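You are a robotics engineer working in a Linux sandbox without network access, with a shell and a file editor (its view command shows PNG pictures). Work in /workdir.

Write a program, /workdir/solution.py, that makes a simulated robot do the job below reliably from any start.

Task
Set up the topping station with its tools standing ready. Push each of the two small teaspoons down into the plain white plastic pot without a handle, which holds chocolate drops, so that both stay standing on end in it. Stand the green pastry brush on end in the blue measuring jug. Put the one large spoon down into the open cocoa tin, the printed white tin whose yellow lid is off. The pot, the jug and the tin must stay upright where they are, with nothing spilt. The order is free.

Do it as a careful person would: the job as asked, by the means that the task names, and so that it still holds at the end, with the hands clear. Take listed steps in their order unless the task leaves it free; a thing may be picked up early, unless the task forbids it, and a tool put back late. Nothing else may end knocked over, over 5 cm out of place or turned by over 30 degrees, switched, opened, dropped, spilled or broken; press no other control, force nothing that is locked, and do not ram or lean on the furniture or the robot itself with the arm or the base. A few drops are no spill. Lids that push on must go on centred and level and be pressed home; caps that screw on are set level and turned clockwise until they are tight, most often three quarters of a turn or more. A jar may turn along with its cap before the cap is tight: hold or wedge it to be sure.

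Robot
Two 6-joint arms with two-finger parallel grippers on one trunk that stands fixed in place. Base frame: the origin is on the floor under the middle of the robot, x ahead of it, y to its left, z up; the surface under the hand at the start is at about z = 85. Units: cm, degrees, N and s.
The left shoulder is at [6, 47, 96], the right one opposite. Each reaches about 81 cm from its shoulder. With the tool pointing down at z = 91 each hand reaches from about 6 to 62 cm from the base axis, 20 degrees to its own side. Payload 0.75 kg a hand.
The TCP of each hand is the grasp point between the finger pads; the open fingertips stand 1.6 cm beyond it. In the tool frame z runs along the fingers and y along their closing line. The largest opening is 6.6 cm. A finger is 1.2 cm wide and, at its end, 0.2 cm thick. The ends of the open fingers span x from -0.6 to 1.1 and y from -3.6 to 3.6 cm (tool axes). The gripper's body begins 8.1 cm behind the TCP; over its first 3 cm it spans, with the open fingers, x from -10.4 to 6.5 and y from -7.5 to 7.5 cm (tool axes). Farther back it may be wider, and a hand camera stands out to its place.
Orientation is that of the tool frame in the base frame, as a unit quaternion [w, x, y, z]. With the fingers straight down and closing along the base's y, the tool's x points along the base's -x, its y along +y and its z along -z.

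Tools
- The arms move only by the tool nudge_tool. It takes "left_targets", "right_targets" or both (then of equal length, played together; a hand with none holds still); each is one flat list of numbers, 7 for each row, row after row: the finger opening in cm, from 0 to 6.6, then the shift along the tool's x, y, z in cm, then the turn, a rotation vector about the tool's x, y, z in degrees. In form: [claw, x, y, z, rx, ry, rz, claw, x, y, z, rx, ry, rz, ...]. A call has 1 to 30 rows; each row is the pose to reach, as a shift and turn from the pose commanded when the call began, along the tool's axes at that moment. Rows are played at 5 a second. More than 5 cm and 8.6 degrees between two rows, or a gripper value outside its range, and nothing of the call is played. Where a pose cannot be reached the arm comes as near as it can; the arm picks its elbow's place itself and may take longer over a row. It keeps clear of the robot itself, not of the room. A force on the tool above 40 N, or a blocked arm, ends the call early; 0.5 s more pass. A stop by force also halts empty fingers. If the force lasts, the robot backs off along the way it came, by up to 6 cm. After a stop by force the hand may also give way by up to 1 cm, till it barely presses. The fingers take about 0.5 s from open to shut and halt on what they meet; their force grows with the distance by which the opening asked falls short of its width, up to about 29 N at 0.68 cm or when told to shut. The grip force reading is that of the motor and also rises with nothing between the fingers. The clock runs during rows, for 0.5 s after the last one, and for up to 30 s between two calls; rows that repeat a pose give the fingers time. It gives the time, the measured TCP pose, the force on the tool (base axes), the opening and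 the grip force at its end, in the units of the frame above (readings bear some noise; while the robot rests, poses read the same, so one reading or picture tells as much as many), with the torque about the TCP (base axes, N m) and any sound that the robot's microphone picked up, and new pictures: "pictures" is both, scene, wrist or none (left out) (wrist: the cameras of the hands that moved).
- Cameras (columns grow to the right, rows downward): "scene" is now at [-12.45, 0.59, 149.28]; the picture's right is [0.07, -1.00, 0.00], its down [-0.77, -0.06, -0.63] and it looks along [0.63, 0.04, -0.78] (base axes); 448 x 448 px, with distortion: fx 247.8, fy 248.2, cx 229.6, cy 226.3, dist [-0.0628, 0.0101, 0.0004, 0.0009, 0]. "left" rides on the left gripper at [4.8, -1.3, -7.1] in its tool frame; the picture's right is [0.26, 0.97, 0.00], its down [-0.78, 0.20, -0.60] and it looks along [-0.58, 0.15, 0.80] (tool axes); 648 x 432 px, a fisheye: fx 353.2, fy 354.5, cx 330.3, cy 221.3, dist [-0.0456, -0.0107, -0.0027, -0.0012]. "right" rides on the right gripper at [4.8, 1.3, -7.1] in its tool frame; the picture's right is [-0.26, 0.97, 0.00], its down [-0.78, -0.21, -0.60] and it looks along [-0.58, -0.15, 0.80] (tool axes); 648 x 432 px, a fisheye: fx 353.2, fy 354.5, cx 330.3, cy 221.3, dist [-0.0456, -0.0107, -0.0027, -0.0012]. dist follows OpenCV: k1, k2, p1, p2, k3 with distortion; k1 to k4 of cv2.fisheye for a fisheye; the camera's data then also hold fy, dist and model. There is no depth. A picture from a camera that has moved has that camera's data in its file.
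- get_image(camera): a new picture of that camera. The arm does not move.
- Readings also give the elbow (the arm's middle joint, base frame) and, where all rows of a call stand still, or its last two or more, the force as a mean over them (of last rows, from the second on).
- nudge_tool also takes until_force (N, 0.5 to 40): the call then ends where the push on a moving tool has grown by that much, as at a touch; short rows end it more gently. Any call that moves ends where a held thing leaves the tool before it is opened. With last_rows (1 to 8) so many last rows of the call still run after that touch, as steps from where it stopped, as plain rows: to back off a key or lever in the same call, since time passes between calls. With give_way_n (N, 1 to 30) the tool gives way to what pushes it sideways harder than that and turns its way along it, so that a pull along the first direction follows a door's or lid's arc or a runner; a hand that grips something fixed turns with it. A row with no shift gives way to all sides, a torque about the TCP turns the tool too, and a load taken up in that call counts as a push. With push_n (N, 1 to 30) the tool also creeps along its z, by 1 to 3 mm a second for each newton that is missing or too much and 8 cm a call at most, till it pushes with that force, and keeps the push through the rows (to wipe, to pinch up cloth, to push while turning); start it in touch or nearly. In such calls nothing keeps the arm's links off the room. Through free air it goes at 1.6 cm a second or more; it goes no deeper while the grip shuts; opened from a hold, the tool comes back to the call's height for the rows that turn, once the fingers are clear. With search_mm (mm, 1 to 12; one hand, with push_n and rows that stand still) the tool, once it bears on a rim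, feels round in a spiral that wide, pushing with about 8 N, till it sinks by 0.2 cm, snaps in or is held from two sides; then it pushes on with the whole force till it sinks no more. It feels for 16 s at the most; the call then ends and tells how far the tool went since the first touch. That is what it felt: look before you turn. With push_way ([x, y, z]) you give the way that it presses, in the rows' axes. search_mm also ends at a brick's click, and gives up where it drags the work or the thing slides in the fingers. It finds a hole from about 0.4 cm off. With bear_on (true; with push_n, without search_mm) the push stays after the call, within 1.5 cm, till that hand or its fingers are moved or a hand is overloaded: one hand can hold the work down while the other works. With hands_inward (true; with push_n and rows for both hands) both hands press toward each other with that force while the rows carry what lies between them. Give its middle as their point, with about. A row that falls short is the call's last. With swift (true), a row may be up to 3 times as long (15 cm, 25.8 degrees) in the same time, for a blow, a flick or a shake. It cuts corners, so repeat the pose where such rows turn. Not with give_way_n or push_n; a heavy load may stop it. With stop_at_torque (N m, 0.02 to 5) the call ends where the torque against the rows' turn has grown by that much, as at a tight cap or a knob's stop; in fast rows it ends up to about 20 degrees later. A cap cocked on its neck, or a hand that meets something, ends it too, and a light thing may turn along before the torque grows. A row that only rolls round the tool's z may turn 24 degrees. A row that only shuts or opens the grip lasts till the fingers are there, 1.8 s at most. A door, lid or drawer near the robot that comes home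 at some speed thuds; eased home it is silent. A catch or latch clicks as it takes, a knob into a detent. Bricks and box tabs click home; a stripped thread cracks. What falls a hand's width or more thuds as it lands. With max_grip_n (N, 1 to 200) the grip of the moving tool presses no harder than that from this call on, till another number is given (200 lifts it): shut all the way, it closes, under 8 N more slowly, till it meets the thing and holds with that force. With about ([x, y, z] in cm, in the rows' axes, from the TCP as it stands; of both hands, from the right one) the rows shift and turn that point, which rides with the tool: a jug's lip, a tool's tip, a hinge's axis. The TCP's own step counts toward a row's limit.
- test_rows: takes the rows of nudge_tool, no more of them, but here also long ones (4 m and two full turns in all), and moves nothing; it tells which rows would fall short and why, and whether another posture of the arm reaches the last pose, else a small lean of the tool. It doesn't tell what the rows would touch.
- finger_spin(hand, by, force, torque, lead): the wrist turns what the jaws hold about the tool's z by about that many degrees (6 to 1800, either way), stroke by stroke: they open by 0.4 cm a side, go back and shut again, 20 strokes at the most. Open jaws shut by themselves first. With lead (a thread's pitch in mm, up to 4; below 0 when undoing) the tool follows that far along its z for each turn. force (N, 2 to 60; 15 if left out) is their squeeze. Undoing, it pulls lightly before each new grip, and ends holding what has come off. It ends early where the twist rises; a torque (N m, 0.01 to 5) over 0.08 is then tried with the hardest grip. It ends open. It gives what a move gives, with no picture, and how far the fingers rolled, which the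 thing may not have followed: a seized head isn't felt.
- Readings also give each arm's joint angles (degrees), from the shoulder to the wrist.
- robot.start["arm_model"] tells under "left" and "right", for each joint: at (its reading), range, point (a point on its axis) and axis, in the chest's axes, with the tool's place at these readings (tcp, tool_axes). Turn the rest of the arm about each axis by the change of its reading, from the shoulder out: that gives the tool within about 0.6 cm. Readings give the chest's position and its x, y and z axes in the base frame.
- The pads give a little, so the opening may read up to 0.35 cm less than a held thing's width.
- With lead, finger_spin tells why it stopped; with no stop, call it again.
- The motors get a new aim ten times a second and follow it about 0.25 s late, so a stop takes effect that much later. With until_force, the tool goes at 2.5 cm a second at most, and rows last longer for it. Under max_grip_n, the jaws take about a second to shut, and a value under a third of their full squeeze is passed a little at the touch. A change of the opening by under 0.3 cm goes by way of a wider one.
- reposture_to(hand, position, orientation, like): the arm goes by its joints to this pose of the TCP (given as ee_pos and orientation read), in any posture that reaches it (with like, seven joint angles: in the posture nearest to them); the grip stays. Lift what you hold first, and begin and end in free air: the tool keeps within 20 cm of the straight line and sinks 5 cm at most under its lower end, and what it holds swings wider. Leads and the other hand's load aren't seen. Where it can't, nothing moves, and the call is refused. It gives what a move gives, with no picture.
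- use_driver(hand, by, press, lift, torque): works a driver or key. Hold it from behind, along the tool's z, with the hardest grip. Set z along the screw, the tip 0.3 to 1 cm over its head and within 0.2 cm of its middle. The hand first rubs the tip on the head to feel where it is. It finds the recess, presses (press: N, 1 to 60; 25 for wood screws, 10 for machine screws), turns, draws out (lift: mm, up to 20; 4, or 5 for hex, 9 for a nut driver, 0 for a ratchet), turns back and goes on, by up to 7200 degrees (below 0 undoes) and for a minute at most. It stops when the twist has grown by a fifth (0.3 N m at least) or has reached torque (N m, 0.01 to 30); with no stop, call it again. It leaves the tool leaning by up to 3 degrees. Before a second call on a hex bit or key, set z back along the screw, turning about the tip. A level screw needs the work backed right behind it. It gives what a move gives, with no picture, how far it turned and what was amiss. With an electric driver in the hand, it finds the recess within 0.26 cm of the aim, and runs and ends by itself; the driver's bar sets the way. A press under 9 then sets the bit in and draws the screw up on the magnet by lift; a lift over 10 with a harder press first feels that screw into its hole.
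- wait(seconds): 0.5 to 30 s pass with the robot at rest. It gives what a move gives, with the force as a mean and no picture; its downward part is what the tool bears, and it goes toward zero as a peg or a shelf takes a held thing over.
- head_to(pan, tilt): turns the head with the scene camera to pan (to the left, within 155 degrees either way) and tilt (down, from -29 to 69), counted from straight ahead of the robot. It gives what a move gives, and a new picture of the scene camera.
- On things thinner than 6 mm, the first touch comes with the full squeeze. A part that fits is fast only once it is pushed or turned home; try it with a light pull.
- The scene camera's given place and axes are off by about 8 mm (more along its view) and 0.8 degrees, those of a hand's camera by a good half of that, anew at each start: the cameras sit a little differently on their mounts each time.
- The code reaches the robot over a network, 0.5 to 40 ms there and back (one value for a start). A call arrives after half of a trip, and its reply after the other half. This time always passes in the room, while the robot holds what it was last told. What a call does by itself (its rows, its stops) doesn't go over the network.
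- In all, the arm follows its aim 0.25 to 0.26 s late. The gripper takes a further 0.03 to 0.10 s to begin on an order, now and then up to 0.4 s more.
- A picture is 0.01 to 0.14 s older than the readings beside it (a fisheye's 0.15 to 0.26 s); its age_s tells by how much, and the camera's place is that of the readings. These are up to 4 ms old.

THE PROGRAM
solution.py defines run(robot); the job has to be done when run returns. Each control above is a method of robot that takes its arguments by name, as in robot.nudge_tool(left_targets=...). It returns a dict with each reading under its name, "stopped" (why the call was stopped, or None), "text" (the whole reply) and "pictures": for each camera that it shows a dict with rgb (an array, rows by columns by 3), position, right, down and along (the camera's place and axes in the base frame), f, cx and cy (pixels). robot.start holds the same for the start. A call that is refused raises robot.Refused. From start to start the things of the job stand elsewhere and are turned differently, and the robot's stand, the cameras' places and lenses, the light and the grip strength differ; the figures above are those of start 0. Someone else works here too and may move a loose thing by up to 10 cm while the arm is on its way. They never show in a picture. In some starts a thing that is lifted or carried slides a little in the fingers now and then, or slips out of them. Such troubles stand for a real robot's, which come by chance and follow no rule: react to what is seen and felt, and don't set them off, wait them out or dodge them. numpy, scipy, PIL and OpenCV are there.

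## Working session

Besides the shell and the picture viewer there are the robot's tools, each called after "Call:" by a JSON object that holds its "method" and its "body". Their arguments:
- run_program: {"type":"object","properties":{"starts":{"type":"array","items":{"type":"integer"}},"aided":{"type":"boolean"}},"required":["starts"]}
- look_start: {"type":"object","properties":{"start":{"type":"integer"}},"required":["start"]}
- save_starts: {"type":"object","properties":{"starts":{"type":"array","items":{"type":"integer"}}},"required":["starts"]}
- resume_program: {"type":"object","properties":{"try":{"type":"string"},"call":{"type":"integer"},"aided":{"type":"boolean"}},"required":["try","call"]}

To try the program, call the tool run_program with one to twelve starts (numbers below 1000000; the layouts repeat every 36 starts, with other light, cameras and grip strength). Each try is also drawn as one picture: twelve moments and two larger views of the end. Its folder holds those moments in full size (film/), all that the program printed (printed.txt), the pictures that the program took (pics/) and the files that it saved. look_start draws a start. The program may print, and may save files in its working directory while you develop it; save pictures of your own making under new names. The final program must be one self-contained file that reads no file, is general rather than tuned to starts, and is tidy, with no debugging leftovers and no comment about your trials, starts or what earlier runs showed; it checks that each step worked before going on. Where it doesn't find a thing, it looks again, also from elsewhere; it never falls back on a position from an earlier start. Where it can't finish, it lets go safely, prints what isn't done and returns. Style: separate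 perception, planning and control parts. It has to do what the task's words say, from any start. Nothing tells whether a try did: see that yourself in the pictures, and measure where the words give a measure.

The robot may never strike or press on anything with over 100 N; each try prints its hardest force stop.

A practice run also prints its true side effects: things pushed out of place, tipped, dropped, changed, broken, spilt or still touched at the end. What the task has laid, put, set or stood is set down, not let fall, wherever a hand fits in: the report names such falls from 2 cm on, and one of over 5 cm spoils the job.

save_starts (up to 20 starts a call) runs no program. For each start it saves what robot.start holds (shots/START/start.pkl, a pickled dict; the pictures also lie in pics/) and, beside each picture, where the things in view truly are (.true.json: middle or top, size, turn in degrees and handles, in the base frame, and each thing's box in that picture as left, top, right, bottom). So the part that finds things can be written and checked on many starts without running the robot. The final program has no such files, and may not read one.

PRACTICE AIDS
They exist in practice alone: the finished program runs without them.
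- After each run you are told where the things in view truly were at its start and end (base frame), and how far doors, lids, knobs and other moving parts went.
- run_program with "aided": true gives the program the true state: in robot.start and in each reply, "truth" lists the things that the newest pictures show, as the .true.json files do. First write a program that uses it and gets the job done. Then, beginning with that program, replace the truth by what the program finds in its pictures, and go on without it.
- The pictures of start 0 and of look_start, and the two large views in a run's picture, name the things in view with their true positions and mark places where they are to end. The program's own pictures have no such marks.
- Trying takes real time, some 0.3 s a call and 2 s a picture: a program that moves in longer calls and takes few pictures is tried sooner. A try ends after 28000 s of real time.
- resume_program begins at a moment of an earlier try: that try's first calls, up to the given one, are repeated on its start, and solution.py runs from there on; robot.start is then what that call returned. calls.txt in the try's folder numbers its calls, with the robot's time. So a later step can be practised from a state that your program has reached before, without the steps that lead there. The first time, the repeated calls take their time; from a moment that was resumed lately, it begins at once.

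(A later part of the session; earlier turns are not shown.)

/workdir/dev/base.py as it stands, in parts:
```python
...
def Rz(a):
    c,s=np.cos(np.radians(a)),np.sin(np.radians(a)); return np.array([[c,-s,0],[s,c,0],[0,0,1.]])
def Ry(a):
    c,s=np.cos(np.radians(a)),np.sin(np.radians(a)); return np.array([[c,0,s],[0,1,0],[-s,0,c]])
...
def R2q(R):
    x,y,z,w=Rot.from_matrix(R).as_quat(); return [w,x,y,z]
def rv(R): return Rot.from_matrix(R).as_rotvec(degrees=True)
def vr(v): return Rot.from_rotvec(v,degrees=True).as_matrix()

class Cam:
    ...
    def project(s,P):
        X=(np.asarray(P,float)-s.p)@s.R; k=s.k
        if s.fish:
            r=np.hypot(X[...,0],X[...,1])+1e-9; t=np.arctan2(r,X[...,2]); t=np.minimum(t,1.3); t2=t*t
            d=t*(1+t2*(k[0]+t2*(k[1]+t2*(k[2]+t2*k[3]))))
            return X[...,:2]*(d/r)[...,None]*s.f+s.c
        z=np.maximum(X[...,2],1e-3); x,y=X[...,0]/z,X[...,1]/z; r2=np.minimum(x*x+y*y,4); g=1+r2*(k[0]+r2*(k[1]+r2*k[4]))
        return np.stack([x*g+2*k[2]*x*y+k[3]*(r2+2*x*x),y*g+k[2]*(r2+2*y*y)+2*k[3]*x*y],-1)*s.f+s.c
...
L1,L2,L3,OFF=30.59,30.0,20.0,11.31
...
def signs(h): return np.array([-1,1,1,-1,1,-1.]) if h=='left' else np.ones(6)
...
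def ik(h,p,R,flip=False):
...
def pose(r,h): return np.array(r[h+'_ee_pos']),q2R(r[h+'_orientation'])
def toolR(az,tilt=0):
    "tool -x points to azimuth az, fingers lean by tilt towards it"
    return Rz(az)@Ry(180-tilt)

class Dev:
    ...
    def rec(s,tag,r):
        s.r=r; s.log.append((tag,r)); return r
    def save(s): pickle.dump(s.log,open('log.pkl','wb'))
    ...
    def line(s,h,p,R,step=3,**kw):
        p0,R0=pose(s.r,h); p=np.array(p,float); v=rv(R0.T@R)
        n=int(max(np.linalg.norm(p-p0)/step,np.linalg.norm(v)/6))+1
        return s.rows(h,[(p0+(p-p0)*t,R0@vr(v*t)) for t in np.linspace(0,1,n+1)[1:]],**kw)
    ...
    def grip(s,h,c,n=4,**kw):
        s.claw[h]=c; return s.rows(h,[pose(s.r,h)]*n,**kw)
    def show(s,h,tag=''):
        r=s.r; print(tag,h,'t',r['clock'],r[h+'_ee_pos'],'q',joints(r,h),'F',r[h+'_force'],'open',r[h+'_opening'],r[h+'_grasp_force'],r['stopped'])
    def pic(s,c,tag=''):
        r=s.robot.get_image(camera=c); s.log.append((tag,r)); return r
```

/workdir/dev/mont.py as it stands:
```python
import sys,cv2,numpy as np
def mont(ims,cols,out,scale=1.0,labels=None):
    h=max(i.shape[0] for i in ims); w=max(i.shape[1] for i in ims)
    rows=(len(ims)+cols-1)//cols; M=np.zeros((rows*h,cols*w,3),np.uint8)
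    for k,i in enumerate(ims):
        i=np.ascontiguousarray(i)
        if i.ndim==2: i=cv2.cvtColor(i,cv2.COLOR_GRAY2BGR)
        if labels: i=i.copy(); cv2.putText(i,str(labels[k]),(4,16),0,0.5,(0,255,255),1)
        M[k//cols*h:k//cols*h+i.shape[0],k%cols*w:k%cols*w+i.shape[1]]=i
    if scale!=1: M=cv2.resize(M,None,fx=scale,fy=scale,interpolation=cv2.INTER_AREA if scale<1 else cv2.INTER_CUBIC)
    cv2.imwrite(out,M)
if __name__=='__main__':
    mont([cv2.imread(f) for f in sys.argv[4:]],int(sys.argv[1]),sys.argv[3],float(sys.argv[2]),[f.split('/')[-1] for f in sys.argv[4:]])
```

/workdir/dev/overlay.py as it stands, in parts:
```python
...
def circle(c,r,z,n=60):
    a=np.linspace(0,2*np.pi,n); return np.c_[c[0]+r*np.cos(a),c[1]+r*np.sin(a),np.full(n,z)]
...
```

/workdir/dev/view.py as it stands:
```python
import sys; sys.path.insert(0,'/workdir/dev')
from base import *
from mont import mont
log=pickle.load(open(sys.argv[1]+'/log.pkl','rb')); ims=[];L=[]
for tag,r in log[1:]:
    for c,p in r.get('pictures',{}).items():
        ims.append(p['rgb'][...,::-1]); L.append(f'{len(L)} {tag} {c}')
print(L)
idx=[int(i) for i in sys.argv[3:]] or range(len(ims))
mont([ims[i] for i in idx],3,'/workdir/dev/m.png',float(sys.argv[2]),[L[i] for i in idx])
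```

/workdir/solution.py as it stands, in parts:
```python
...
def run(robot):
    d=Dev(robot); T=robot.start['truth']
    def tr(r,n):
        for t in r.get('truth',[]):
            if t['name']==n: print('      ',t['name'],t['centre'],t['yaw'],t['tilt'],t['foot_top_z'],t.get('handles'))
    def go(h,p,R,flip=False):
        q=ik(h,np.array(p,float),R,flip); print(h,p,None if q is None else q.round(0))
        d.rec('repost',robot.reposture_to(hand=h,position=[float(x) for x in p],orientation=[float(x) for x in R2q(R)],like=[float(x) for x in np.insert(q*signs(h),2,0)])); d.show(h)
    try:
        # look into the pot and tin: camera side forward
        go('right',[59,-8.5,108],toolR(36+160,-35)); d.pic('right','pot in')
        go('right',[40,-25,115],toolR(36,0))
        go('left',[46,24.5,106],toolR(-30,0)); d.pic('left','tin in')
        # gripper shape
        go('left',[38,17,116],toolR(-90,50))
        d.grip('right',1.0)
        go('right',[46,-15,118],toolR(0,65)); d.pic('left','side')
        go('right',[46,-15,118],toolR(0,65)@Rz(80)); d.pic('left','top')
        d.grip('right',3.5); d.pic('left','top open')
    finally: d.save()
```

```bash
cd /workdir; cat > dev/e3.py <<'E'
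def run(robot):
    d=Dev(robot); T=robot.start['truth']
    def go(h,p,R,flip=False):
        q=ik(h,np.array(p,float),R,flip)
        d.rec('repost',robot.reposture_to(hand=h,position=[float(x) for x in p],orientation=[float(x) for x in R2q(R)],like=[float(x) for x in np.insert(q*signs(h),2,0)])); d.show(h)
    try:
        go('right',[61,-8,115],toolR(50,65)@Rz(180)@Ry(0) if False else Rz(50)@Ry(115)@Rz(180)); d.pic('right','pot in')
        go('right',[40,-25,118],toolR(36,10))
        go('left',[48,24,108],toolR(-30,0)); d.pic('left','tin in')
        go('left',[38,17,116],toolR(-90,50))
        d.grip('right',1.0)
        go('right',[52,-15,118],toolR(0,65)); d.pic('left','side')
        go('right',[52,-15,118],toolR(0,65)@Rz(80)); d.pic('left','top')
        d.grip('right',3.5); d.pic('left','top open')
        go('left',[30,47,116],toolR(0,0))
        # tracking data
        rng=np.random.default_rng(0); data=[]; h='right'
        for p,R in [([30,-30,110],toolR(30,20)),([60,-15,115],toolR(50,65)),([45,-10,112],toolR(80,10)),([62,-8,115],Rz(50)@Ry(115)@Rz(180))]:
            p=np.array(p,float); go(h,p,R); c,C=p.copy(),R.copy(); data.append(('go',c,C,d.r))
            moves=[(p+[0,0,z],R) for z in (-.5,-1,-1.5,-2,-4,-6,-5.5,-5,-4.5,-4,-3,-2,0,4,4,4)]
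            moves+=[(p+rng.uniform(-3,3,3),R@vr(rng.uniform(-5,5,3))) for _ in range(14)]
            for t,Tt in moves:
                if ik(h,t,Tt) is None: continue
                n=int(np.linalg.norm(t-c)/1.5+np.linalg.norm(rv(C.T@Tt))/5)+1
                rows=[]
                for s in list(np.linspace(0,1,n+1)[1:])+[1]: rows+=[3.5,*(C.T@(t-c)*s),*(rv(C.T@Tt)*s)]
                r=robot.nudge_tool(right_targets=[float(x) for x in rows]); d.r=r; c,C=t,Tt; r.pop('truth',0); data.append(('mv',c,C,r))
                if r['stopped']: print(r['stopped'])
        pickle.dump(data,open('track.pkl','wb'))
    finally: d.save()
E
cat dev/base.py dev/e3.py > solution.py; python3 - <<'E'
import sys; sys.path.insert(0,'dev')
from base import *
np.set_printoptions(precision=0,suppress=True)
for h,p,R in [('right',[61,-8,115],Rz(50)@Ry(115)@Rz(180)),('right',[40,-25,118],toolR(36,10)),('left',[48,24,108],toolR(-30,0)),('right',[52,-15,118],toolR(0,65)),('right',[52,-15,118],toolR(0,65)@Rz(80)),('right',[30,-30,110],toolR(30,20)),('right',[60,-15,115],toolR(50,65)),('right',[45,-10,112],toolR(80,10))]:
    print(ik(h,np.array(p,float),R))
E
```

```text
[ 30.  31.  50.  29.  39. 148.]
[ 33.   8.  57.   1. 105.  -3.]
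[-29.  27.  48.  -0. 105.   1.]
[ 49.  13.  72. -55.  56.  65.]
[ 49.  13.  72. -55.  56. 145.]
[ 37. -25. 109.  -2.  76.   7.]
[ 23.  20.  67.  42.  38. -47.]
None
```

Call:
{"method": "run_program", "body": {"starts": [0], "aided": true}}

```text
start 0: the program crashed; ended at 101 s after 76 calls; force stops 0; side effects: none; picture: runs/006_start0/film.png
truly, at the start (base frame, cm): teaspoon middle [33.9, -4.0, 85.7], turned 9.0 degrees; chocolate drop pot middle [63.0, -5.4, 90.5], turned 132.0 degrees; teaspoon middle [32.2, 5.4, 85.7], turned 17.0 degrees; pastry brush middle [27.7, -19.3, 85.5], turned 82.0 degrees; measuring jug middle [50.7, -26.1, 92.2], turned 5.0 degrees; spoon middle [30.7, 32.0, 85.9], turned -141.0 degrees; cocoa tin middle [47.9, 23.3, 91.3], turned 141.0 degrees; shallow steel basin middle [39.4, -66.7, 87.7], turned -90.0 degrees; tapered steel bowl middle [57.1, -48.0, 88.0], turned -90.0 degrees; pastry brush middle [62.0, 43.7, 85.5], turned -78.0 degrees
truly, at the end (base frame, cm): teaspoon middle [33.9, -4.0, 85.7], turned 9.0 degrees; chocolate drop pot middle [63.0, -5.4, 90.5], turned 132.0 degrees; teaspoon middle [32.2, 5.4, 85.7], turned 17.0 degrees; pastry brush middle [27.7, -19.3, 85.5], turned 82.0 degrees; measuring jug middle [50.7, -26.1, 92.2], turned 5.0 degrees; spoon middle [30.7, 32.0, 85.9], turned -141.0 degrees; cocoa tin middle [47.9, 23.3, 91.3], turned 141.0 degrees; large deep steel bowl middle [76.7, -37.4, 87.8], turned -90.0 degrees; pastry brush middle [62.0, 43.7, 85.5], turned -78.0 degrees
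 right t 2.7 [61.05, -8.12, 113.79] q [ 30.   31.2  50.8  28.9  39.8 147.7] F [-19.8, -11.2, -6.7] open 6.61 0.0 None
 right t 5.3 [40.75, -24.59, 116.53] q [ 32.5   9.7  57.3   0.7 104.9  -2.8] F [13.8, 8.3, 8.3] open 6.61 0.1 None
 left t 7.0 [47.82, 24.28, 107.4] q [-28.5  27.2  48.5  -0.  105.7   1.1] F [-22.1, 11.7, -11.3] open 6.61 0.1 None
 left t 8.6 [38.48, 16.78, 114.52] q [-25.    0.7  85.7 -45.2  75.2  69.1] F [14.8, -7.0, 8.6] open 6.61 0.1 None
 right t 12.2 [52.02, -15.13, 117.6] q [ 48.8  13.2  72.  -54.6  56.7  64.3] F [-0.3, 0.9, 5.9] open 1.01 0.2 None
 right t 14.0 [52.06, -14.95, 117.41] q [ 48.9  13.3  72.4 -55.   56.2 144.5] F [-1.6, -2.8, 1.7] open 1.01 0.0 None
 left t 17.2 [30.57, 46.88, 115.51] q [-1.000e-01 -1.830e+01  9.050e+01 -3.000e-01  1.085e+02  4.000e-01] F [12.0, -0.6, 9.1] open 6.61 0.0 None
 right t 19.7 [30.27, -29.74, 109.35] q [ 37.  -23.7 109.2  -2.5  75.7   7.2] F [7.9, 8.2, 3.5] open 3.51 0.0 None
 right t 61.1 [59.78, -14.93, 113.85] q [ 23.2  20.9  67.5  41.2  38.8 -46.7] F [-16.0, -6.8, -3.8] open 3.51 0.1 None
Traceback (most recent call last):
  File "solution.py", line 122, in run
    p=np.array(p,float); go(h,p,R); c,C=p.copy(),R.copy(); data.append(('go',c,C,d.r))
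                         ~~^^^^^^^
  File "solution.py", line 108, in go
    d.rec('repost',robot.reposture_to(hand=h,position=[float(x) for x in p],orientation=[float(x) for x in R2q(R)],like=[float(x) for x in np.insert(q*signs(h),2,0)])); d.show(h)
                                                                                                                                                     ~^~~~~~~~~
TypeError: unsupported operand type(s) for *: 'NoneType' and 'float'
```

```bash
cd /workdir; python3 dev/view.py runs/006_start0 1
python3 - <<'E'
s=open('/workdir/dev/e3.py').read()
a=s.index("        go('right',[61,-8,115]"); b=s.index("        # tracking data")
s=s[:a]+s[b:]
s=s.replace("([45,-10,112],toolR(80,10))","([42,-12,110],toolR(80,15))").replace("        pickle.dump(data,open('track.pkl','wb'))\n    finally: d.save()","    finally: pickle.dump(data,open('track.pkl','wb'))")
open('/workdir/dev/e4.py','w').write(s)
E
cat dev/base.py dev/e4.py > solution.py
```

```text
['0 pot in right', '1 tin in left', '2 side left', '3 top left', '4 top open left']
```

View /workdir/dev/m.png

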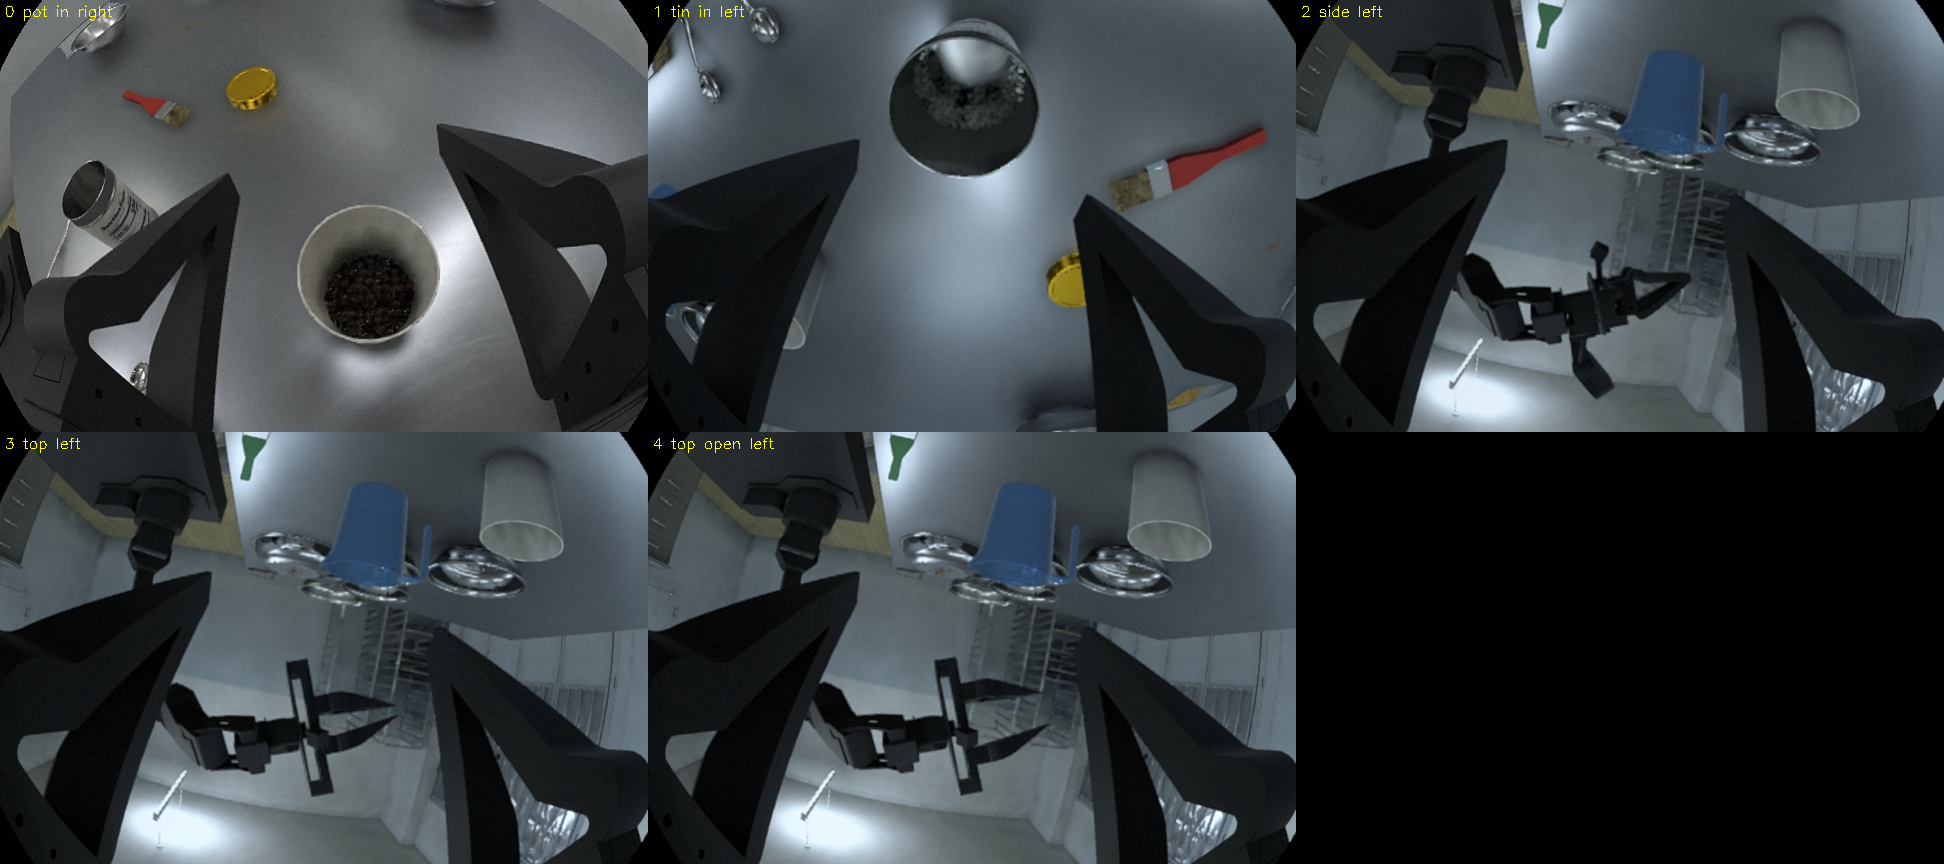

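Call:
{"method": "run_program", "body": {"starts": [0], "aided": true}}

```text
start 0: the program ran to its end; ended at 162 s after 121 calls; force stops 0; side effects: none; picture: runs/007_start0/film.png
truly, at the start (base frame, cm): teaspoon middle [33.9, -4.0, 85.7], turned 9.0 degrees; chocolate drop pot middle [63.0, -5.4, 90.5], turned 132.0 degrees; teaspoon middle [32.2, 5.4, 85.7], turned 17.0 degrees; pastry brush middle [27.7, -19.3, 85.5], turned 82.0 degrees; measuring jug middle [50.7, -26.1, 92.2], turned 5.0 degrees; spoon middle [30.7, 32.0, 85.9], turned -141.0 degrees; cocoa tin middle [47.9, 23.3, 91.3], turned 141.0 degrees; shallow steel basin middle [39.4, -66.7, 87.7], turned -90.0 degrees; tapered steel bowl middle [57.1, -48.0, 88.0], turned -90.0 degrees; pastry brush middle [62.0, 43.7, 85.5], turned -78.0 degrees
truly, at the end (base frame, cm): teaspoon middle [33.9, -4.0, 85.7], turned 9.0 degrees; chocolate drop pot middle [63.0, -5.4, 90.5], turned 132.0 degrees; teaspoon middle [32.2, 5.4, 85.7], turned 17.0 degrees; pastry brush middle [27.7, -19.3, 85.5], turned 82.0 degrees; measuring jug middle [50.7, -26.1, 92.2], turned 5.0 degrees; spoon middle [30.7, 32.0, 85.9], turned -141.0 degrees; cocoa tin middle [47.9, 23.3, 91.3], turned 141.0 degrees; large deep steel bowl middle [76.7, -37.4, 87.8], turned -90.0 degrees; pastry brush middle [62.0, 43.7, 85.5], turned -78.0 degrees
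 right t 1.5 [30.23, -29.95, 109.35] q [ 36.5 -23.5 108.9  -2.1  76.5   6.7] F [8.8, 5.8, 6.5] open 6.61 0.0 None
 right t 43.0 [59.75, -14.93, 113.85] q [ 23.3  20.8  67.4  40.9  38.9 -46.6] F [-15.9, -6.3, -4.6] open 3.49 0.0 None
 right t 85.0 [42.4, -11.74, 107.59] q [ 40.3  25.4  52.    9.6  93.7 -38.1] F [1.1, 1.1, -6.8] open 3.49 0.1 None
 right t 128.7 [61.91, -7.87, 113.79] q [ 29.6  33.9  46.3  29.1  41.6 147.7] F [-15.3, -7.8, -3.6] open 3.49 0.1 None
```

```bash
cd /workdir; python3 - <<'E'
import sys; sys.path.insert(0,'dev')
from base import *
np.set_printoptions(precision=2,suppress=True,linewidth=200,floatmode='fixed',sign=' ')
D=pickle.load(open('runs/007_start0/track.pkl','rb')); h='right'; prev=None
for k,(tag,c,C,r) in enumerate(D[:62]):
    qc=ik(h,c,C); p,R=pose(r,h); qm=ik(h,p,R)
    if prev is None: prev=qc
    print(tag,'dq',(qc-prev).round(1),'err',(qm-qc),'pos',p-c,'F',np.array(r['right_force']).round(0).astype(int)); prev=qc
E
python3 - <<'E'
import sys; sys.path.insert(0,'/workdir/dev')
from base import *
from mont import mont
log=pickle.load(open('/workdir/runs/006_start0/log.pkl','rb'))
ims=[]
last=None
for tag,r in log:
    if 'right_ee_pos' in r: last=r
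    if tag in('side','top','top open'):
        cam=Cam(r['pictures']['left']); p,R=pose(last,'right')
        z=np.linspace(-32,4,36*16+1); a=np.linspace(-13,13,26*16+1)
        ax=0 if tag=='side' else 1
        P=p+z[None,:,None]*R[:,2]+a[:,None,None]*R[:,ax]
        uv=cam.project(P).astype(np.float32)
        im=cv2.remap(cam.rgb[...,::-1],uv[...,0],uv[...,1],cv2.INTER_CUBIC); im=(255*(im/255.)**0.6).astype(np.uint8)
        for v in range(-30,5,5): cv2.line(im,((v+32)*16,0),((v+32)*16,999),(0,0,255) if v==0 else (0,160,0),1)
        for v in range(-10,11,5): cv2.line(im,(0,(v+13)*16),(999,(v+13)*16),(0,0,255) if v==0 else (0,160,0),1)
        ims.append(im); print(R.T@(cam.p-p))
mont(ims,3,'/workdir/dev/m.png')
E
```

```text
go dq [ 0.00  0.00  0.00  0.00  0.00  0.00] err [-0.37  1.35 -0.16  0.28  0.45 -0.31] pos [ 0.23  0.05 -0.65] F [ 9  6  6]
mv dq [ 0.00 -0.10  1.00 -0.00 -0.90  0.00] err [-0.08  1.34 -0.13  0.12  0.48 -0.26] pos [ 0.15  0.11 -0.66] F [ 9  5  7]
mv dq [ 0.00 -0.10  1.00 -0.00 -0.90  0.00] err [-0.10  1.41 -0.07  0.12  0.35 -0.28] pos [ 0.18  0.12 -0.72] F [ 10   6   6]
mv dq [ 0.00 -0.10  1.00 -0.00 -0.90  0.00] err [-0.00  1.31 -0.07  0.07  0.45 -0.07] pos [ 0.11  0.11 -0.68] F [ 9  6  7]
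mv dq [ 0.00 -0.00  1.00 -0.00 -0.90  0.00] err [ 0.08  1.27  0.07  0.07  0.35 -0.10] pos [ 0.06  0.12 -0.74] F [ 9  6  7]
mv dq [ 0.00 -0.00  3.80 -0.10 -3.80  0.20] err [ 0.09  1.25  0.04  0.02  0.30 -0.08] pos [ 0.05  0.10 -0.70] F [ 9  6  6]
mv dq [ 0.00  0.30  3.60 -0.10 -3.90  0.20] err [ 0.15  1.09 -0.26  0.01  0.51  0.08] pos [ 0.02  0.11 -0.45] F [ 7  4  6]
mv dq [ 0.00 -0.10 -0.90  0.00  1.00 -0.00] err [ 0.06  1.09  0.66  0.05 -0.06  0.01] pos [-0.09 -0.01 -0.97] F [ 0 -1 -9]
mv dq [ 0.00 -0.10 -0.90  0.00  1.00 -0.00] err [ 0.29  1.18  0.66 -0.26 -0.04  0.35] pos [-0.08  0.02 -1.02] F [ 0  1 -9]
mv dq [ 0.00 -0.10 -0.90  0.00  1.00 -0.00] err [ 0.17  1.20  0.77 -0.19 -0.06  0.33] pos [-0.07 -0.02 -1.09] F [ 1  1 -9]
mv dq [ 0.00 -0.00 -0.90  0.00  1.00 -0.00] err [ 0.15  1.15  0.74 -0.18  0.01  0.30] pos [-0.07 -0.03 -1.06] F [ 1  2 -8]
mv dq [ 0.00 -0.00 -1.90  0.00  1.90 -0.10] err [ 0.16  1.23  0.71 -0.30  0.00  0.32] pos [ 0.00 -0.02 -1.08] F [ 2  2 -7]
mv dq [ 0.00  0.00 -1.90  0.00  1.90 -0.10] err [ 0.07  1.09  0.68 -0.18  0.03  0.09] pos [ 0.01 -0.02 -0.99] F [ 1  1 -8]
mv dq [ 0.00  0.30 -4.00  0.00  3.80 -0.20] err [ 0.17  0.81  0.66 -0.26 -0.04  0.40] pos [ 0.02  0.01 -0.83] F [-1 -2 -8]
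mv dq [ 0.00  1.30 -8.70  0.10  7.50 -0.30] err [ 0.11 -0.06  0.57 -0.19  0.14  0.37] pos [-0.14 -0.12 -0.34] F [-6 -5 -9]
mv dq [ 0.00  0.00  0.00  0.00  0.00  0.00] err [ 0.13 -0.04  0.51 -0.20  0.18  0.39] pos [-0.14 -0.11 -0.32] F [-5 -5 -8]
mv dq [ 0.00  0.00  0.00  0.00  0.00  0.00] err [ 0.13 -0.01  0.45 -0.20  0.21  0.39] pos [-0.13 -0.10 -0.30] F [-5 -5 -7]
mv dq [-8.40  0.10 12.40  8.00 -9.50 -5.70] err [ 0.43  0.11  0.19 -0.39  0.00  0.31] pos [-0.09  0.05 -0.19] F [ 2  1  7]
mv dq [ 13.30   3.60  -8.70 -13.50   6.20   6.90] err [-0.24 -0.11  0.78  0.36 -0.47 -0.22] pos [-0.07 -0.07 -0.39] F [-6 -6 -8]
mv dq [-16.30  -1.60  -1.00  12.50   2.30 -12.50] err [ 0.11  1.45  0.85 -0.04 -0.29  0.01] pos [ 0.20  0.14 -1.25] F [ 1  2 -8]
mv dq [ 8.70 -5.20 12.50 -2.00 -9.80  9.30] err [-0.02  1.20  0.03  0.10  0.26  0.08] pos [ 0.09  0.09 -0.64] F [ 10   6   6]
mv dq [  4.20   4.60 -14.70  -9.90  11.50   5.70] err [-0.11 -0.29  1.07  0.11 -0.28 -0.03] pos [-0.18 -0.16 -0.48] F [-7 -6 -9]
mv dq [ -2.60  -1.70  11.60   3.00 -12.10  -5.40] err [ 0.20  1.12  0.12 -0.17  0.33  0.37] pos [ 0.04  0.09 -0.69] F [ 7  8  7]
mv dq [  4.40   2.60 -11.40   2.40   9.00   3.30] err [-0.10  0.04  0.46 -0.10  0.11 -0.31] pos [-0.05 -0.16 -0.32] F [-6 -6 -9]
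mv dq [-2.40 -5.30 11.30 -5.30 -8.60  2.40] err [ 0.06  1.04  0.24  0.36  0.14 -0.25] pos [ 0.00  0.19 -0.72] F [ 8  7  7]
mv dq [ 4.30  3.10 -8.40  6.30 10.90 -3.40] err [-0.07 -0.18  0.86 -0.00 -0.16  0.26] pos [-0.13 -0.17 -0.42] F [-7 -5 -9]
mv dq [-5.20 -6.90 10.40 -4.80 -9.50 -3.80] err [ 0.05  1.23  0.02  0.20  0.31  0.09] pos [ 0.09  0.18 -0.65] F [ 7  8  7]
mv dq [-2.10  1.00  3.20  2.90 -3.80  3.70] err [ 0.18  0.18  0.11 -0.03  0.29 -0.33] pos [-0.12  0.01 -0.19] F [ 2  4  6]
mv dq [ 6.50  5.20 -7.50  3.10  5.00  7.70] err [-0.23 -0.18  0.83 -0.06 -0.14 -0.15] pos [-0.09 -0.26 -0.42] F [-6 -6 -8]
mv dq [ 0.50  2.70 -3.80 -3.40  1.70  1.90] err [-0.24 -0.20  0.76  0.44  0.03 -0.21] pos [-0.22 -0.17 -0.38] F [-6 -7 -8]
mv dq [ -9.10   1.00  -3.60   2.20   1.50 -11.30] err [ 0.24 -0.27  1.24  0.05 -0.27  0.42] pos [-0.33 -0.04 -0.61] F [-8 -4 -9]
go dq [ -9.50  41.00 -35.70  42.50 -40.30 -52.60] err [ 0.12  0.22  0.85 -0.56  0.71  0.37] pos [-0.25  0.07 -1.15] F [-16  -6  -5]
mv dq [ 0.00 -0.00  1.00  0.80 -0.70 -1.10] err [ 0.09  0.39 -0.13 -0.28  0.51  0.25] pos [-0.04  0.15 -0.46] F [ 2  1  6]
mv dq [ 0.00 -0.00  1.00  0.90 -0.70 -1.10] err [-0.04  0.48 -0.37 -0.20  0.90  0.19] pos [-0.02  0.10 -0.43] F [ 2  0  7]
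mv dq [ 0.00 -0.00  1.00  0.90 -0.70 -1.10] err [-0.04  0.39  0.25  0.25  0.45 -0.31] pos [-0.04  0.07 -0.68] F [ 3  1  7]
mv dq [ 0.00  0.00  0.90  0.90 -0.70 -1.10] err [-0.10  0.42 -0.13 -0.20  0.70  0.11] pos [ 0.01  0.01 -0.52] F [ 2  1  6]
mv dq [ 0.00  0.20  3.50  4.00 -2.50 -4.90] err [-0.08  0.27 -0.18 -0.32  0.77  0.34] pos [-0.06  0.02 -0.33] F [ 2  1  6]
mv dq [ 0.00  0.50  3.10  4.60 -2.20 -5.40] err [-0.07  0.31 -0.09 -0.20  0.67  0.16] pos [-0.06  0.04 -0.39] F [ 2  2  6]
mv dq [ 0.00 -0.10 -0.70 -1.20  0.50  1.40] err [-0.07  0.48  0.64  0.12  0.12 -0.34] pos [-0.03 -0.05 -1.03] F [-14  -5  -3]
mv dq [ 0.00 -0.10 -0.80 -1.20  0.50  1.40] err [-0.10  0.57  0.84 -0.03  0.15 -0.10] pos [-0.03 -0.10 -1.32] F [-14  -6  -4]
mv dq [ 0.00 -0.10 -0.80 -1.10  0.60  1.30] err [-0.14  0.73  0.82  0.19  0.09 -0.36] pos [ 0.05 -0.10 -1.44] F [-13  -5  -5]
mv dq [ 0.00 -0.10 -0.80 -1.10  0.60  1.30] err [-0.13  0.80  0.93  0.18  0.05 -0.35] pos [ 0.06 -0.09 -1.60] F [-12  -5  -6]
mv dq [ 0.00 -0.10 -1.70 -2.10  1.20  2.50] err [-0.15  1.00  0.87  0.27  0.05 -0.46] pos [ 0.15 -0.06 -1.76] F [-12  -5  -5]
mv dq [ 0.00 -0.10 -1.80 -2.00  1.30  2.40] err [-0.13  1.03  1.02  0.42 -0.09 -0.64] pos [ 0.18 -0.03 -1.86] F [-11  -4  -6]
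mv dq [ 0.00  0.10 -3.90 -3.60  2.80  4.40] err [-0.20  1.04  0.77  0.10  0.08 -0.37] pos [ 0.29 -0.08 -1.75] F [-12  -5  -8]
mv dq [ 0.00  1.20 -9.50 -5.90  6.50  7.90] err [-0.05  0.52  0.50 -0.14  0.02  0.03] pos [ 0.20  0.00 -0.99] F [-20  -7  -9]
mv dq [ 0.00  0.00  0.00  0.00  0.00  0.00] err [-0.06  0.60  0.30 -0.16  0.18  0.01] pos [ 0.21  0.01 -0.96] F [-18  -8 -10]
mv dq [ 0.00  0.00  0.00  0.00  0.00  0.00] err [-0.03  0.51  0.49 -0.13 -0.07  0.02] pos [ 0.21  0.01 -0.95] F [-17  -8  -8]
mv dq [  3.40  -3.30  12.60   2.10 -15.20  -1.40] err [-0.07  2.70 -0.21 -0.32  0.44  0.06] pos [ 0.77  0.34 -2.95] F [ 21   8   3]
mv dq [  0.10  11.10 -14.80 -11.10  10.60  12.30] err [-0.03  0.27  0.89  0.10 -0.14 -0.39] pos [ 0.01 -0.04 -0.98] F [-21 -10  -7]
mv dq [  2.20 -11.10  10.70   2.00  -4.90  -7.60] err [-0.19  2.54  0.19  0.02  0.35 -0.06] pos [ 0.79  0.25 -3.03] F [ 21  10   6]
mv dq [-3.60  8.00 -5.20 10.70  1.30 -4.10] err [ 0.16  0.17  1.05 -0.40 -0.07  0.13] pos [-0.12  0.06 -1.09] F [-19  -8  -6]
mv dq [ -0.60  -7.60   6.20   1.80   7.10 -10.20] err [ 0.21  2.62  0.10 -0.30 -0.32  0.32] pos [ 0.74  0.47 -2.85] F [ 20  10   3]
mv dq [ -3.30  10.30 -20.80  -4.50  10.80   7.00] err [ 0.12  0.13  1.44  0.06 -0.42 -0.29] pos [ 0.02  0.11 -1.13] F [-22  -8 -11]
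mv dq [  1.90 -11.40  21.30   5.10 -16.50  -5.60] err [-0.19  2.58  0.08 -0.28  0.33  0.18] pos [ 0.87  0.17 -2.95] F [ 21   9   6]
mv dq [-3.60  7.50 -3.90  5.10  4.10 -3.90] err [ 0.06  0.33  0.99 -0.05 -0.29  0.12] pos [ 0.00  0.00 -1.10] F [-18  -4  -5]
mv dq [ 3.10  1.20 -5.20 -9.30  1.60 10.90] err [-0.06  0.19  1.23  0.19 -0.63 -0.35] pos [ 0.10 -0.10 -1.02] F [-20  -7  -7]
mv dq [-0.90  0.90 -4.70 -3.70  2.50 -1.00] err [ 0.23  0.47  0.67 -0.24 -0.12  0.68] pos [ 0.02  0.21 -1.07] F [-21  -6  -8]
mv dq [  5.80  -6.70  19.00   5.30 -18.00   0.90] err [-0.16  2.51  0.45  0.03  0.15 -0.46] pos [ 0.55  0.12 -3.19] F [ 20   8   3]
mv dq [ -3.30  -7.10  11.10  14.00   0.10 -16.20] err [ 0.21  2.42  0.24 -0.23 -0.28  0.15] pos [ 0.50  0.37 -2.70] F [ 17   9   1]
mv dq [ -6.40  13.50 -30.30  -6.60  21.30   8.00] err [ 0.11  0.54  0.66 -0.16 -0.26 -0.15] pos [ 0.18  0.11 -1.08] F [-22  -7  -9]
mv dq [  7.70  -3.60   7.60  -5.20 -10.80   9.20] err [-0.09  2.76 -0.05 -0.12  0.46 -0.06] pos [ 0.78  0.33 -3.16] F [ 15   6   2]
[  8.25651598  40.45733294 -12.7728797 ]
[ 41.11543093  -0.64230535 -12.81545876]
[ 41.04434587  -0.65127988 -12.99428361]
```

View /workdir/dev/m.png

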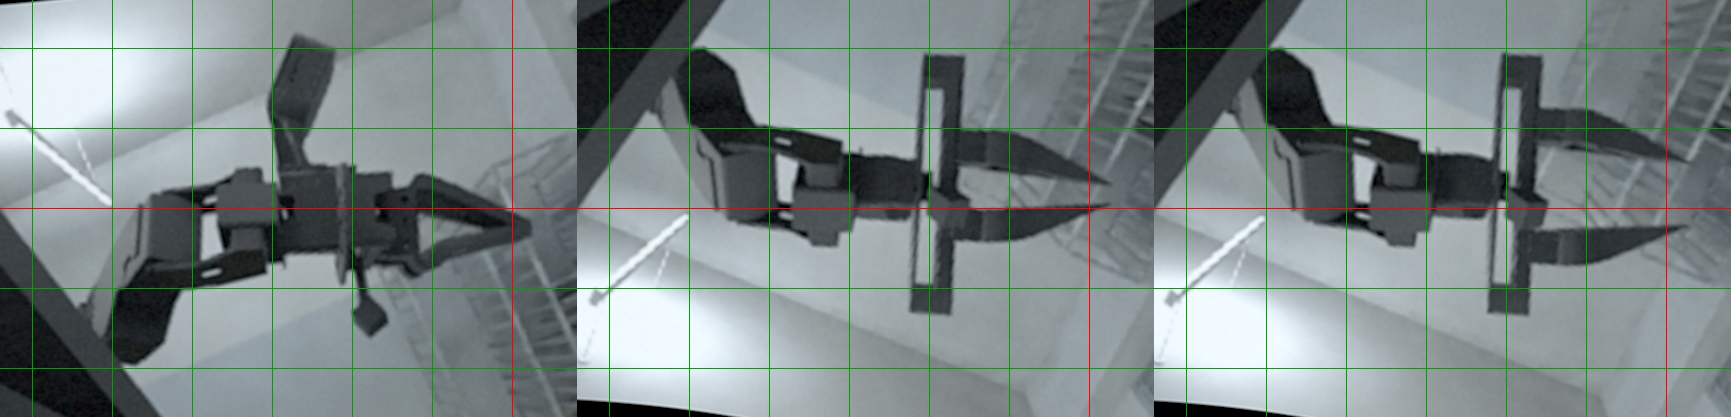

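```bash
cd /workdir
python3 - <<'E'
import sys; sys.path.insert(0,'dev')
from base import *
np.set_printoptions(precision=3,suppress=True,linewidth=200)
D=pickle.load(open('runs/007_start0/track.pkl','rb')); h='right'; prev=None; X=[];E=[];S=[]
for tag,c,C,r in D:
    qc=ik(h,c,C); p,R=pose(r,h); qm=ik(h,p,R)
    if qm is None: continue
    if prev is not None:
        a=np.radians(qm[1]+OFF); b=np.radians(qm[1]+qm[2]); t=R[:,2]@Rz(qm[0])[:,0]
        X.append([1,np.sin(a),np.sin(b),t]); E.append(qm-qc); S.append(qm-prev)
    prev=qm
X,E,S=map(np.array,(X,E,S))
for j in range(6):
    for s in (1,-1):
        m=S[:,j]*s>0.6; cols=[0,1,2,3] if j==1 else [0,3] if j in(2,4) else [0]
        w=np.linalg.lstsq(X[m][:,cols],E[m,j],rcond=None)[0]; print(j+1,s,m.sum(),w,np.std(E[m,j]-X[m][:,cols]@w).round(2))
print(X.min(0),X.max(0))
# fingertips
for h in('left','right'):
    out=[]
    for s in range(36):
        st=pickle.load(open(f'shots/{s}/start.pkl','rb')); cam=Cam(st['pictures'][h]); P,R=pose(st,h)
        out.append(np.r_[R.T@(cam.p-P),cam.f,cam.c])
    out=np.array(out); print(h,out.mean(0),out.std(0))
ims=[]
for s in range(0,12):
    st=pickle.load(open(f'shots/{s}/start.pkl','rb')); h='left'; cam=Cam(st['pictures'][h]); P,R=pose(st,h)
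    cam.p=np.array([4.8,-1.3,-7.1]); cam.R=R.T@cam.R
    im=cv2.resize(cam.rgb[100:260,150:510,::-1],None,fx=1.5,fy=1.5,interpolation=cv2.INTER_CUBIC); im=(255*(im/255.)**0.6).astype(np.uint8)
    for y in(-3.3,3.3):
        for x in(-.6,1.1):
            uv=(cam.project([x,y,1.6])-[150,100])*1.5; cv2.circle(im,tuple(uv.round().astype(int)),2,(0,0,255),-1)
    ims.append(im)
from mont import mont
mont(ims,3,'dev/m.png')
E
```

```text
1 1 24 [-0.128] 0.08
1 -1 22 [0.172] 0.1
2 1 30 [-1.172  0.624  1.092  0.088] 0.19
2 -1 25 [-8.108  1.686  9.674  0.22 ] 0.17
3 1 47 [0.028 0.106] 0.3
3 -1 56 [0.753 0.15 ] 0.39
4 1 37 [-0.176] 0.22
4 -1 41 [0.176] 0.19
5 1 51 [-0.109 -0.1  ] 0.24
5 -1 48 [0.265 0.124] 0.24
6 1 41 [-0.331] 0.22
6 -1 40 [0.206] 0.25
[ 1.    -0.308  0.875  0.104] [1.    0.828 1.    0.867]
left [  4.815  -1.266  -7.098 353.2   354.5   330.3   221.3  ] [0.091 0.079 0.03  0.    0.    0.    0.   ]
right [  4.817   1.276  -7.077 353.2   354.5   330.3   221.3  ] [0.058 0.033 0.033 0.    0.    0.    0.   ]
```

View /workdir/dev/m.png

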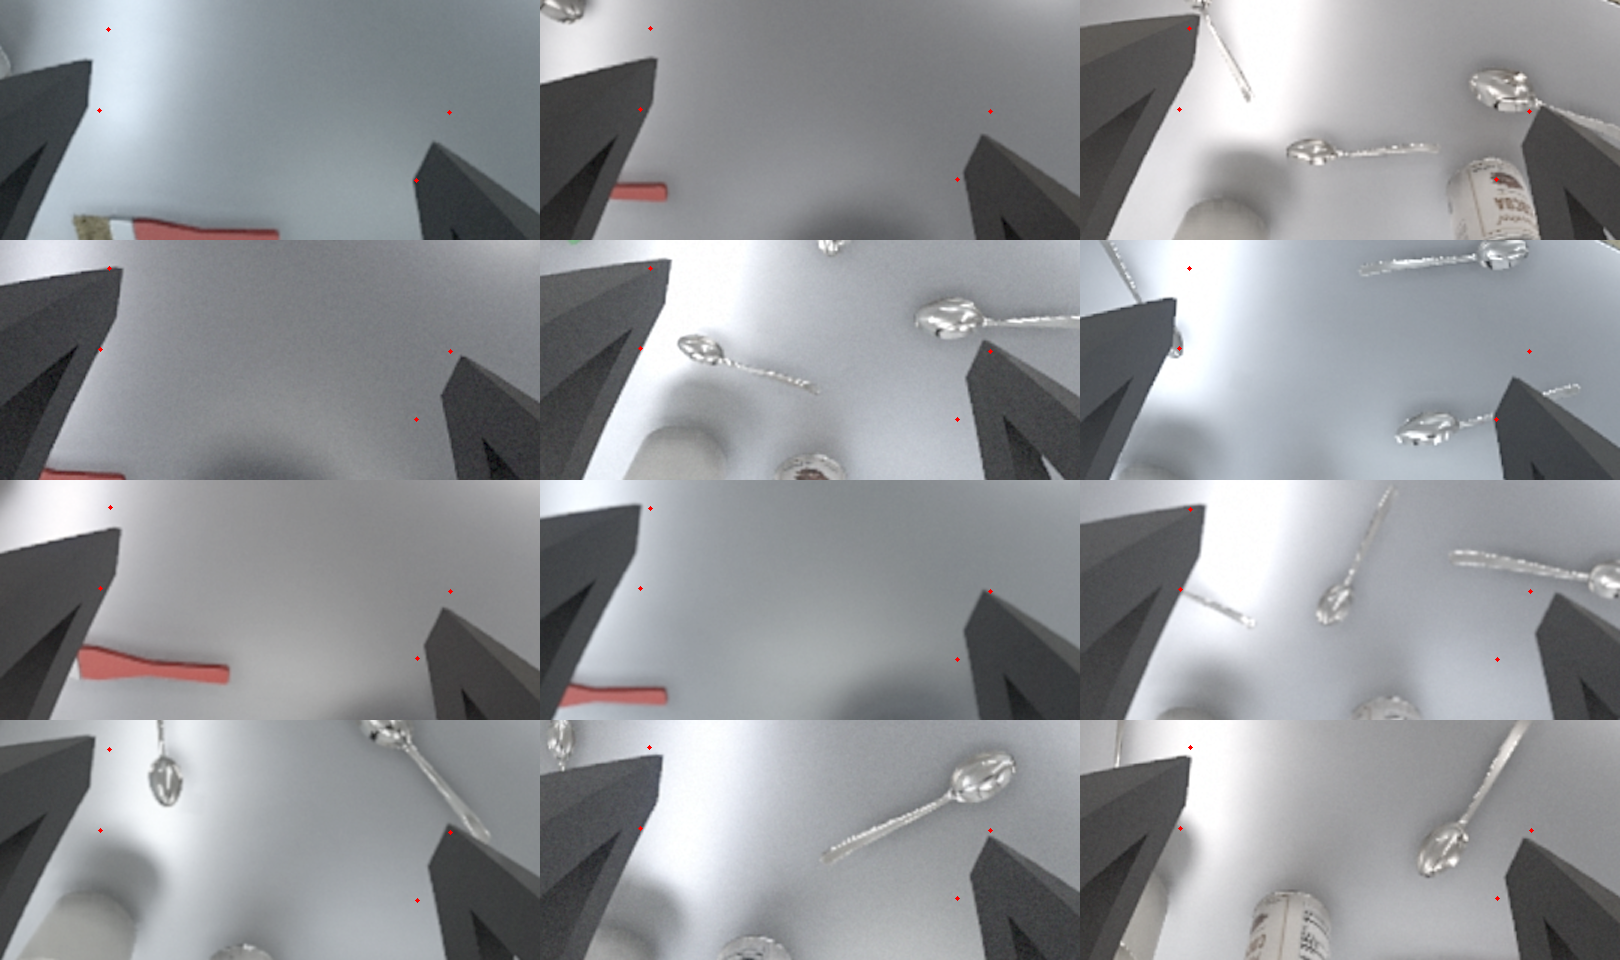

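```bash
cd /workdir; python3 - <<'E'
import sys; sys.path.insert(0,'dev')
from base import *
np.set_printoptions(precision=2,suppress=True,linewidth=200)
# finger outlines in the tip plane z=1.6, aligned on the top corner
for h,sy in(('left',-1),('right',1)):
  res={-1:[],1:[]}
  for s in range(36):
    st=pickle.load(open(f'shots/{s}/start.pkl','rb')); cam=Cam(st['pictures'][h]); P,R=pose(st,h)
    cam.p=np.array([4.8,1.3*sy,-7.1]); cam.R=R.T@cam.R
    xs=np.arange(-3,2.5,.02)
    for side in(-1,1):
        ys=side*np.arange(2,6.5,.02)
        G=np.stack(np.broadcast_arrays(xs[:,None],ys[None],1.6),-1); uv=cam.project(G).astype(np.float32)
        g=cv2.GaussianBlur(cv2.remap(cam.rgb.max(2),uv[...,0],uv[...,1],cv2.INTER_LINEAR),(0,0),1)
        t,m=cv2.threshold(g,0,255,cv2.THRESH_BINARY_INV+cv2.THRESH_OTSU); bg=np.median(g[-20:]); m=(g<0.55*np.percentile(g[:, :25],50)).astype(np.uint8)
        n,l,stt,_=cv2.connectedComponentsWithStats(m); 
        if n<2: continue
        m=l==1+stt[1:,4].argmax(); i,j=np.nonzero(m); k=np.argmax(i-j*0.9); c=np.array([xs[i[k]],abs(ys[j[k]])])
        inner=[abs(ys[np.argmax(m[i[k]-d])])-c[1] if i[k]-d>=0 else np.nan for d in(10,25,40,50,60,80,110,140)]
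        top=[xs[len(xs)-1-np.argmax(m[::-1,min(j[k]+d,len(ys)-1)])]-c[0] for d in(10,25,50,75,100)]
        res[side].append(np.r_[c,inner,top])
  for side in res:
    a=np.array(res[side]); print(h,side,len(a),'corner',np.nanmedian(a[:,:2],0),'mean',np.nanmean(a[:,:2],0),'mad',1.48*np.nanmedian(abs(a[:,:2]-np.nanmedian(a[:,:2],0)),0),'inner',np.nanmedian(a[:,2:10],0),'top',np.nanmedian(a[:,10:],0))
# utensil shapes
log=pickle.load(open('runs/004_start0/log.pkl','rb')); pics={}
for tag,r in log[1:]:
    for c,p in r.get('pictures',{}).items(): pics.setdefault(tag,Cam(p))
def rect(cam,c,yaw,L,W,z=85.6,k=40):
    u=Rz(yaw)[:,0]; v=Rz(yaw)[:,1]; a=np.arange(-L,L,1/k); b=np.arange(-W,W,1/k)
    uv=cam.project(np.array([*c,z])+a[None,:,None]*u+b[:,None,None]*v).astype(np.float32)
    im=cv2.remap(cam.rgb[...,::-1],uv[...,0],uv[...,1],cv2.INTER_CUBIC)
    for x in range(0,im.shape[1],k): im[::4,x]=(0,0,255)
    for y in range(0,im.shape[0],k): im[y,::4]=(0,0,255)
    return im
from mont import mont
mont([rect(pics['teas lo'],(32.5,6),17,12,3),rect(pics['spoon hi'],(30.7,32),-141,12,3),rect(pics['brush hi'],(25.5,-19.3),82,12,4),rect(pics['brush lo'],(26.5,-19.3),82,12,4),
      cv2.resize(pics['brush lo'].rgb[270:400,280:480,::-1],None,fx=2.4,fy=2.4,interpolation=cv2.INTER_CUBIC)],2,'dev/m.png')
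E
```

```text
left -1 36 corner [1.   3.57] mean [1.17 3.71] mad [0.58 0.47] inner [-0.02 -0.02 -0.02 -0.01  0.06  0.19  0.39  0.59] top [-0.04 -0.14 -0.3  -0.48 -0.61]
left 1 36 corner [0.89 3.3 ] mean [0.8  3.32] mad [0.43 0.27] inner [-0.02 -0.02 -0.02  0.    0.12  0.4   0.8   1.2 ] top [-0.04 -0.12 -0.24 -0.36 -0.5 ]
right -1 36 corner [0.8  3.28] mean [0.8  3.22] mad [0.24 0.38] inner [-0.02 -0.02 -0.02  0.    0.12  0.38  0.79  1.2 ] top [-0.02 -0.1  -0.22 -0.35 -0.46]
right 1 36 corner [0.95 3.58] mean [1.32 3.65] mad [0.46 0.52] inner [-0.02 -0.02 -0.02 -0.02  0.04  0.17  0.34  0.47] top [-0.02 -0.12 -0.28 -0.44 -0.61]
```

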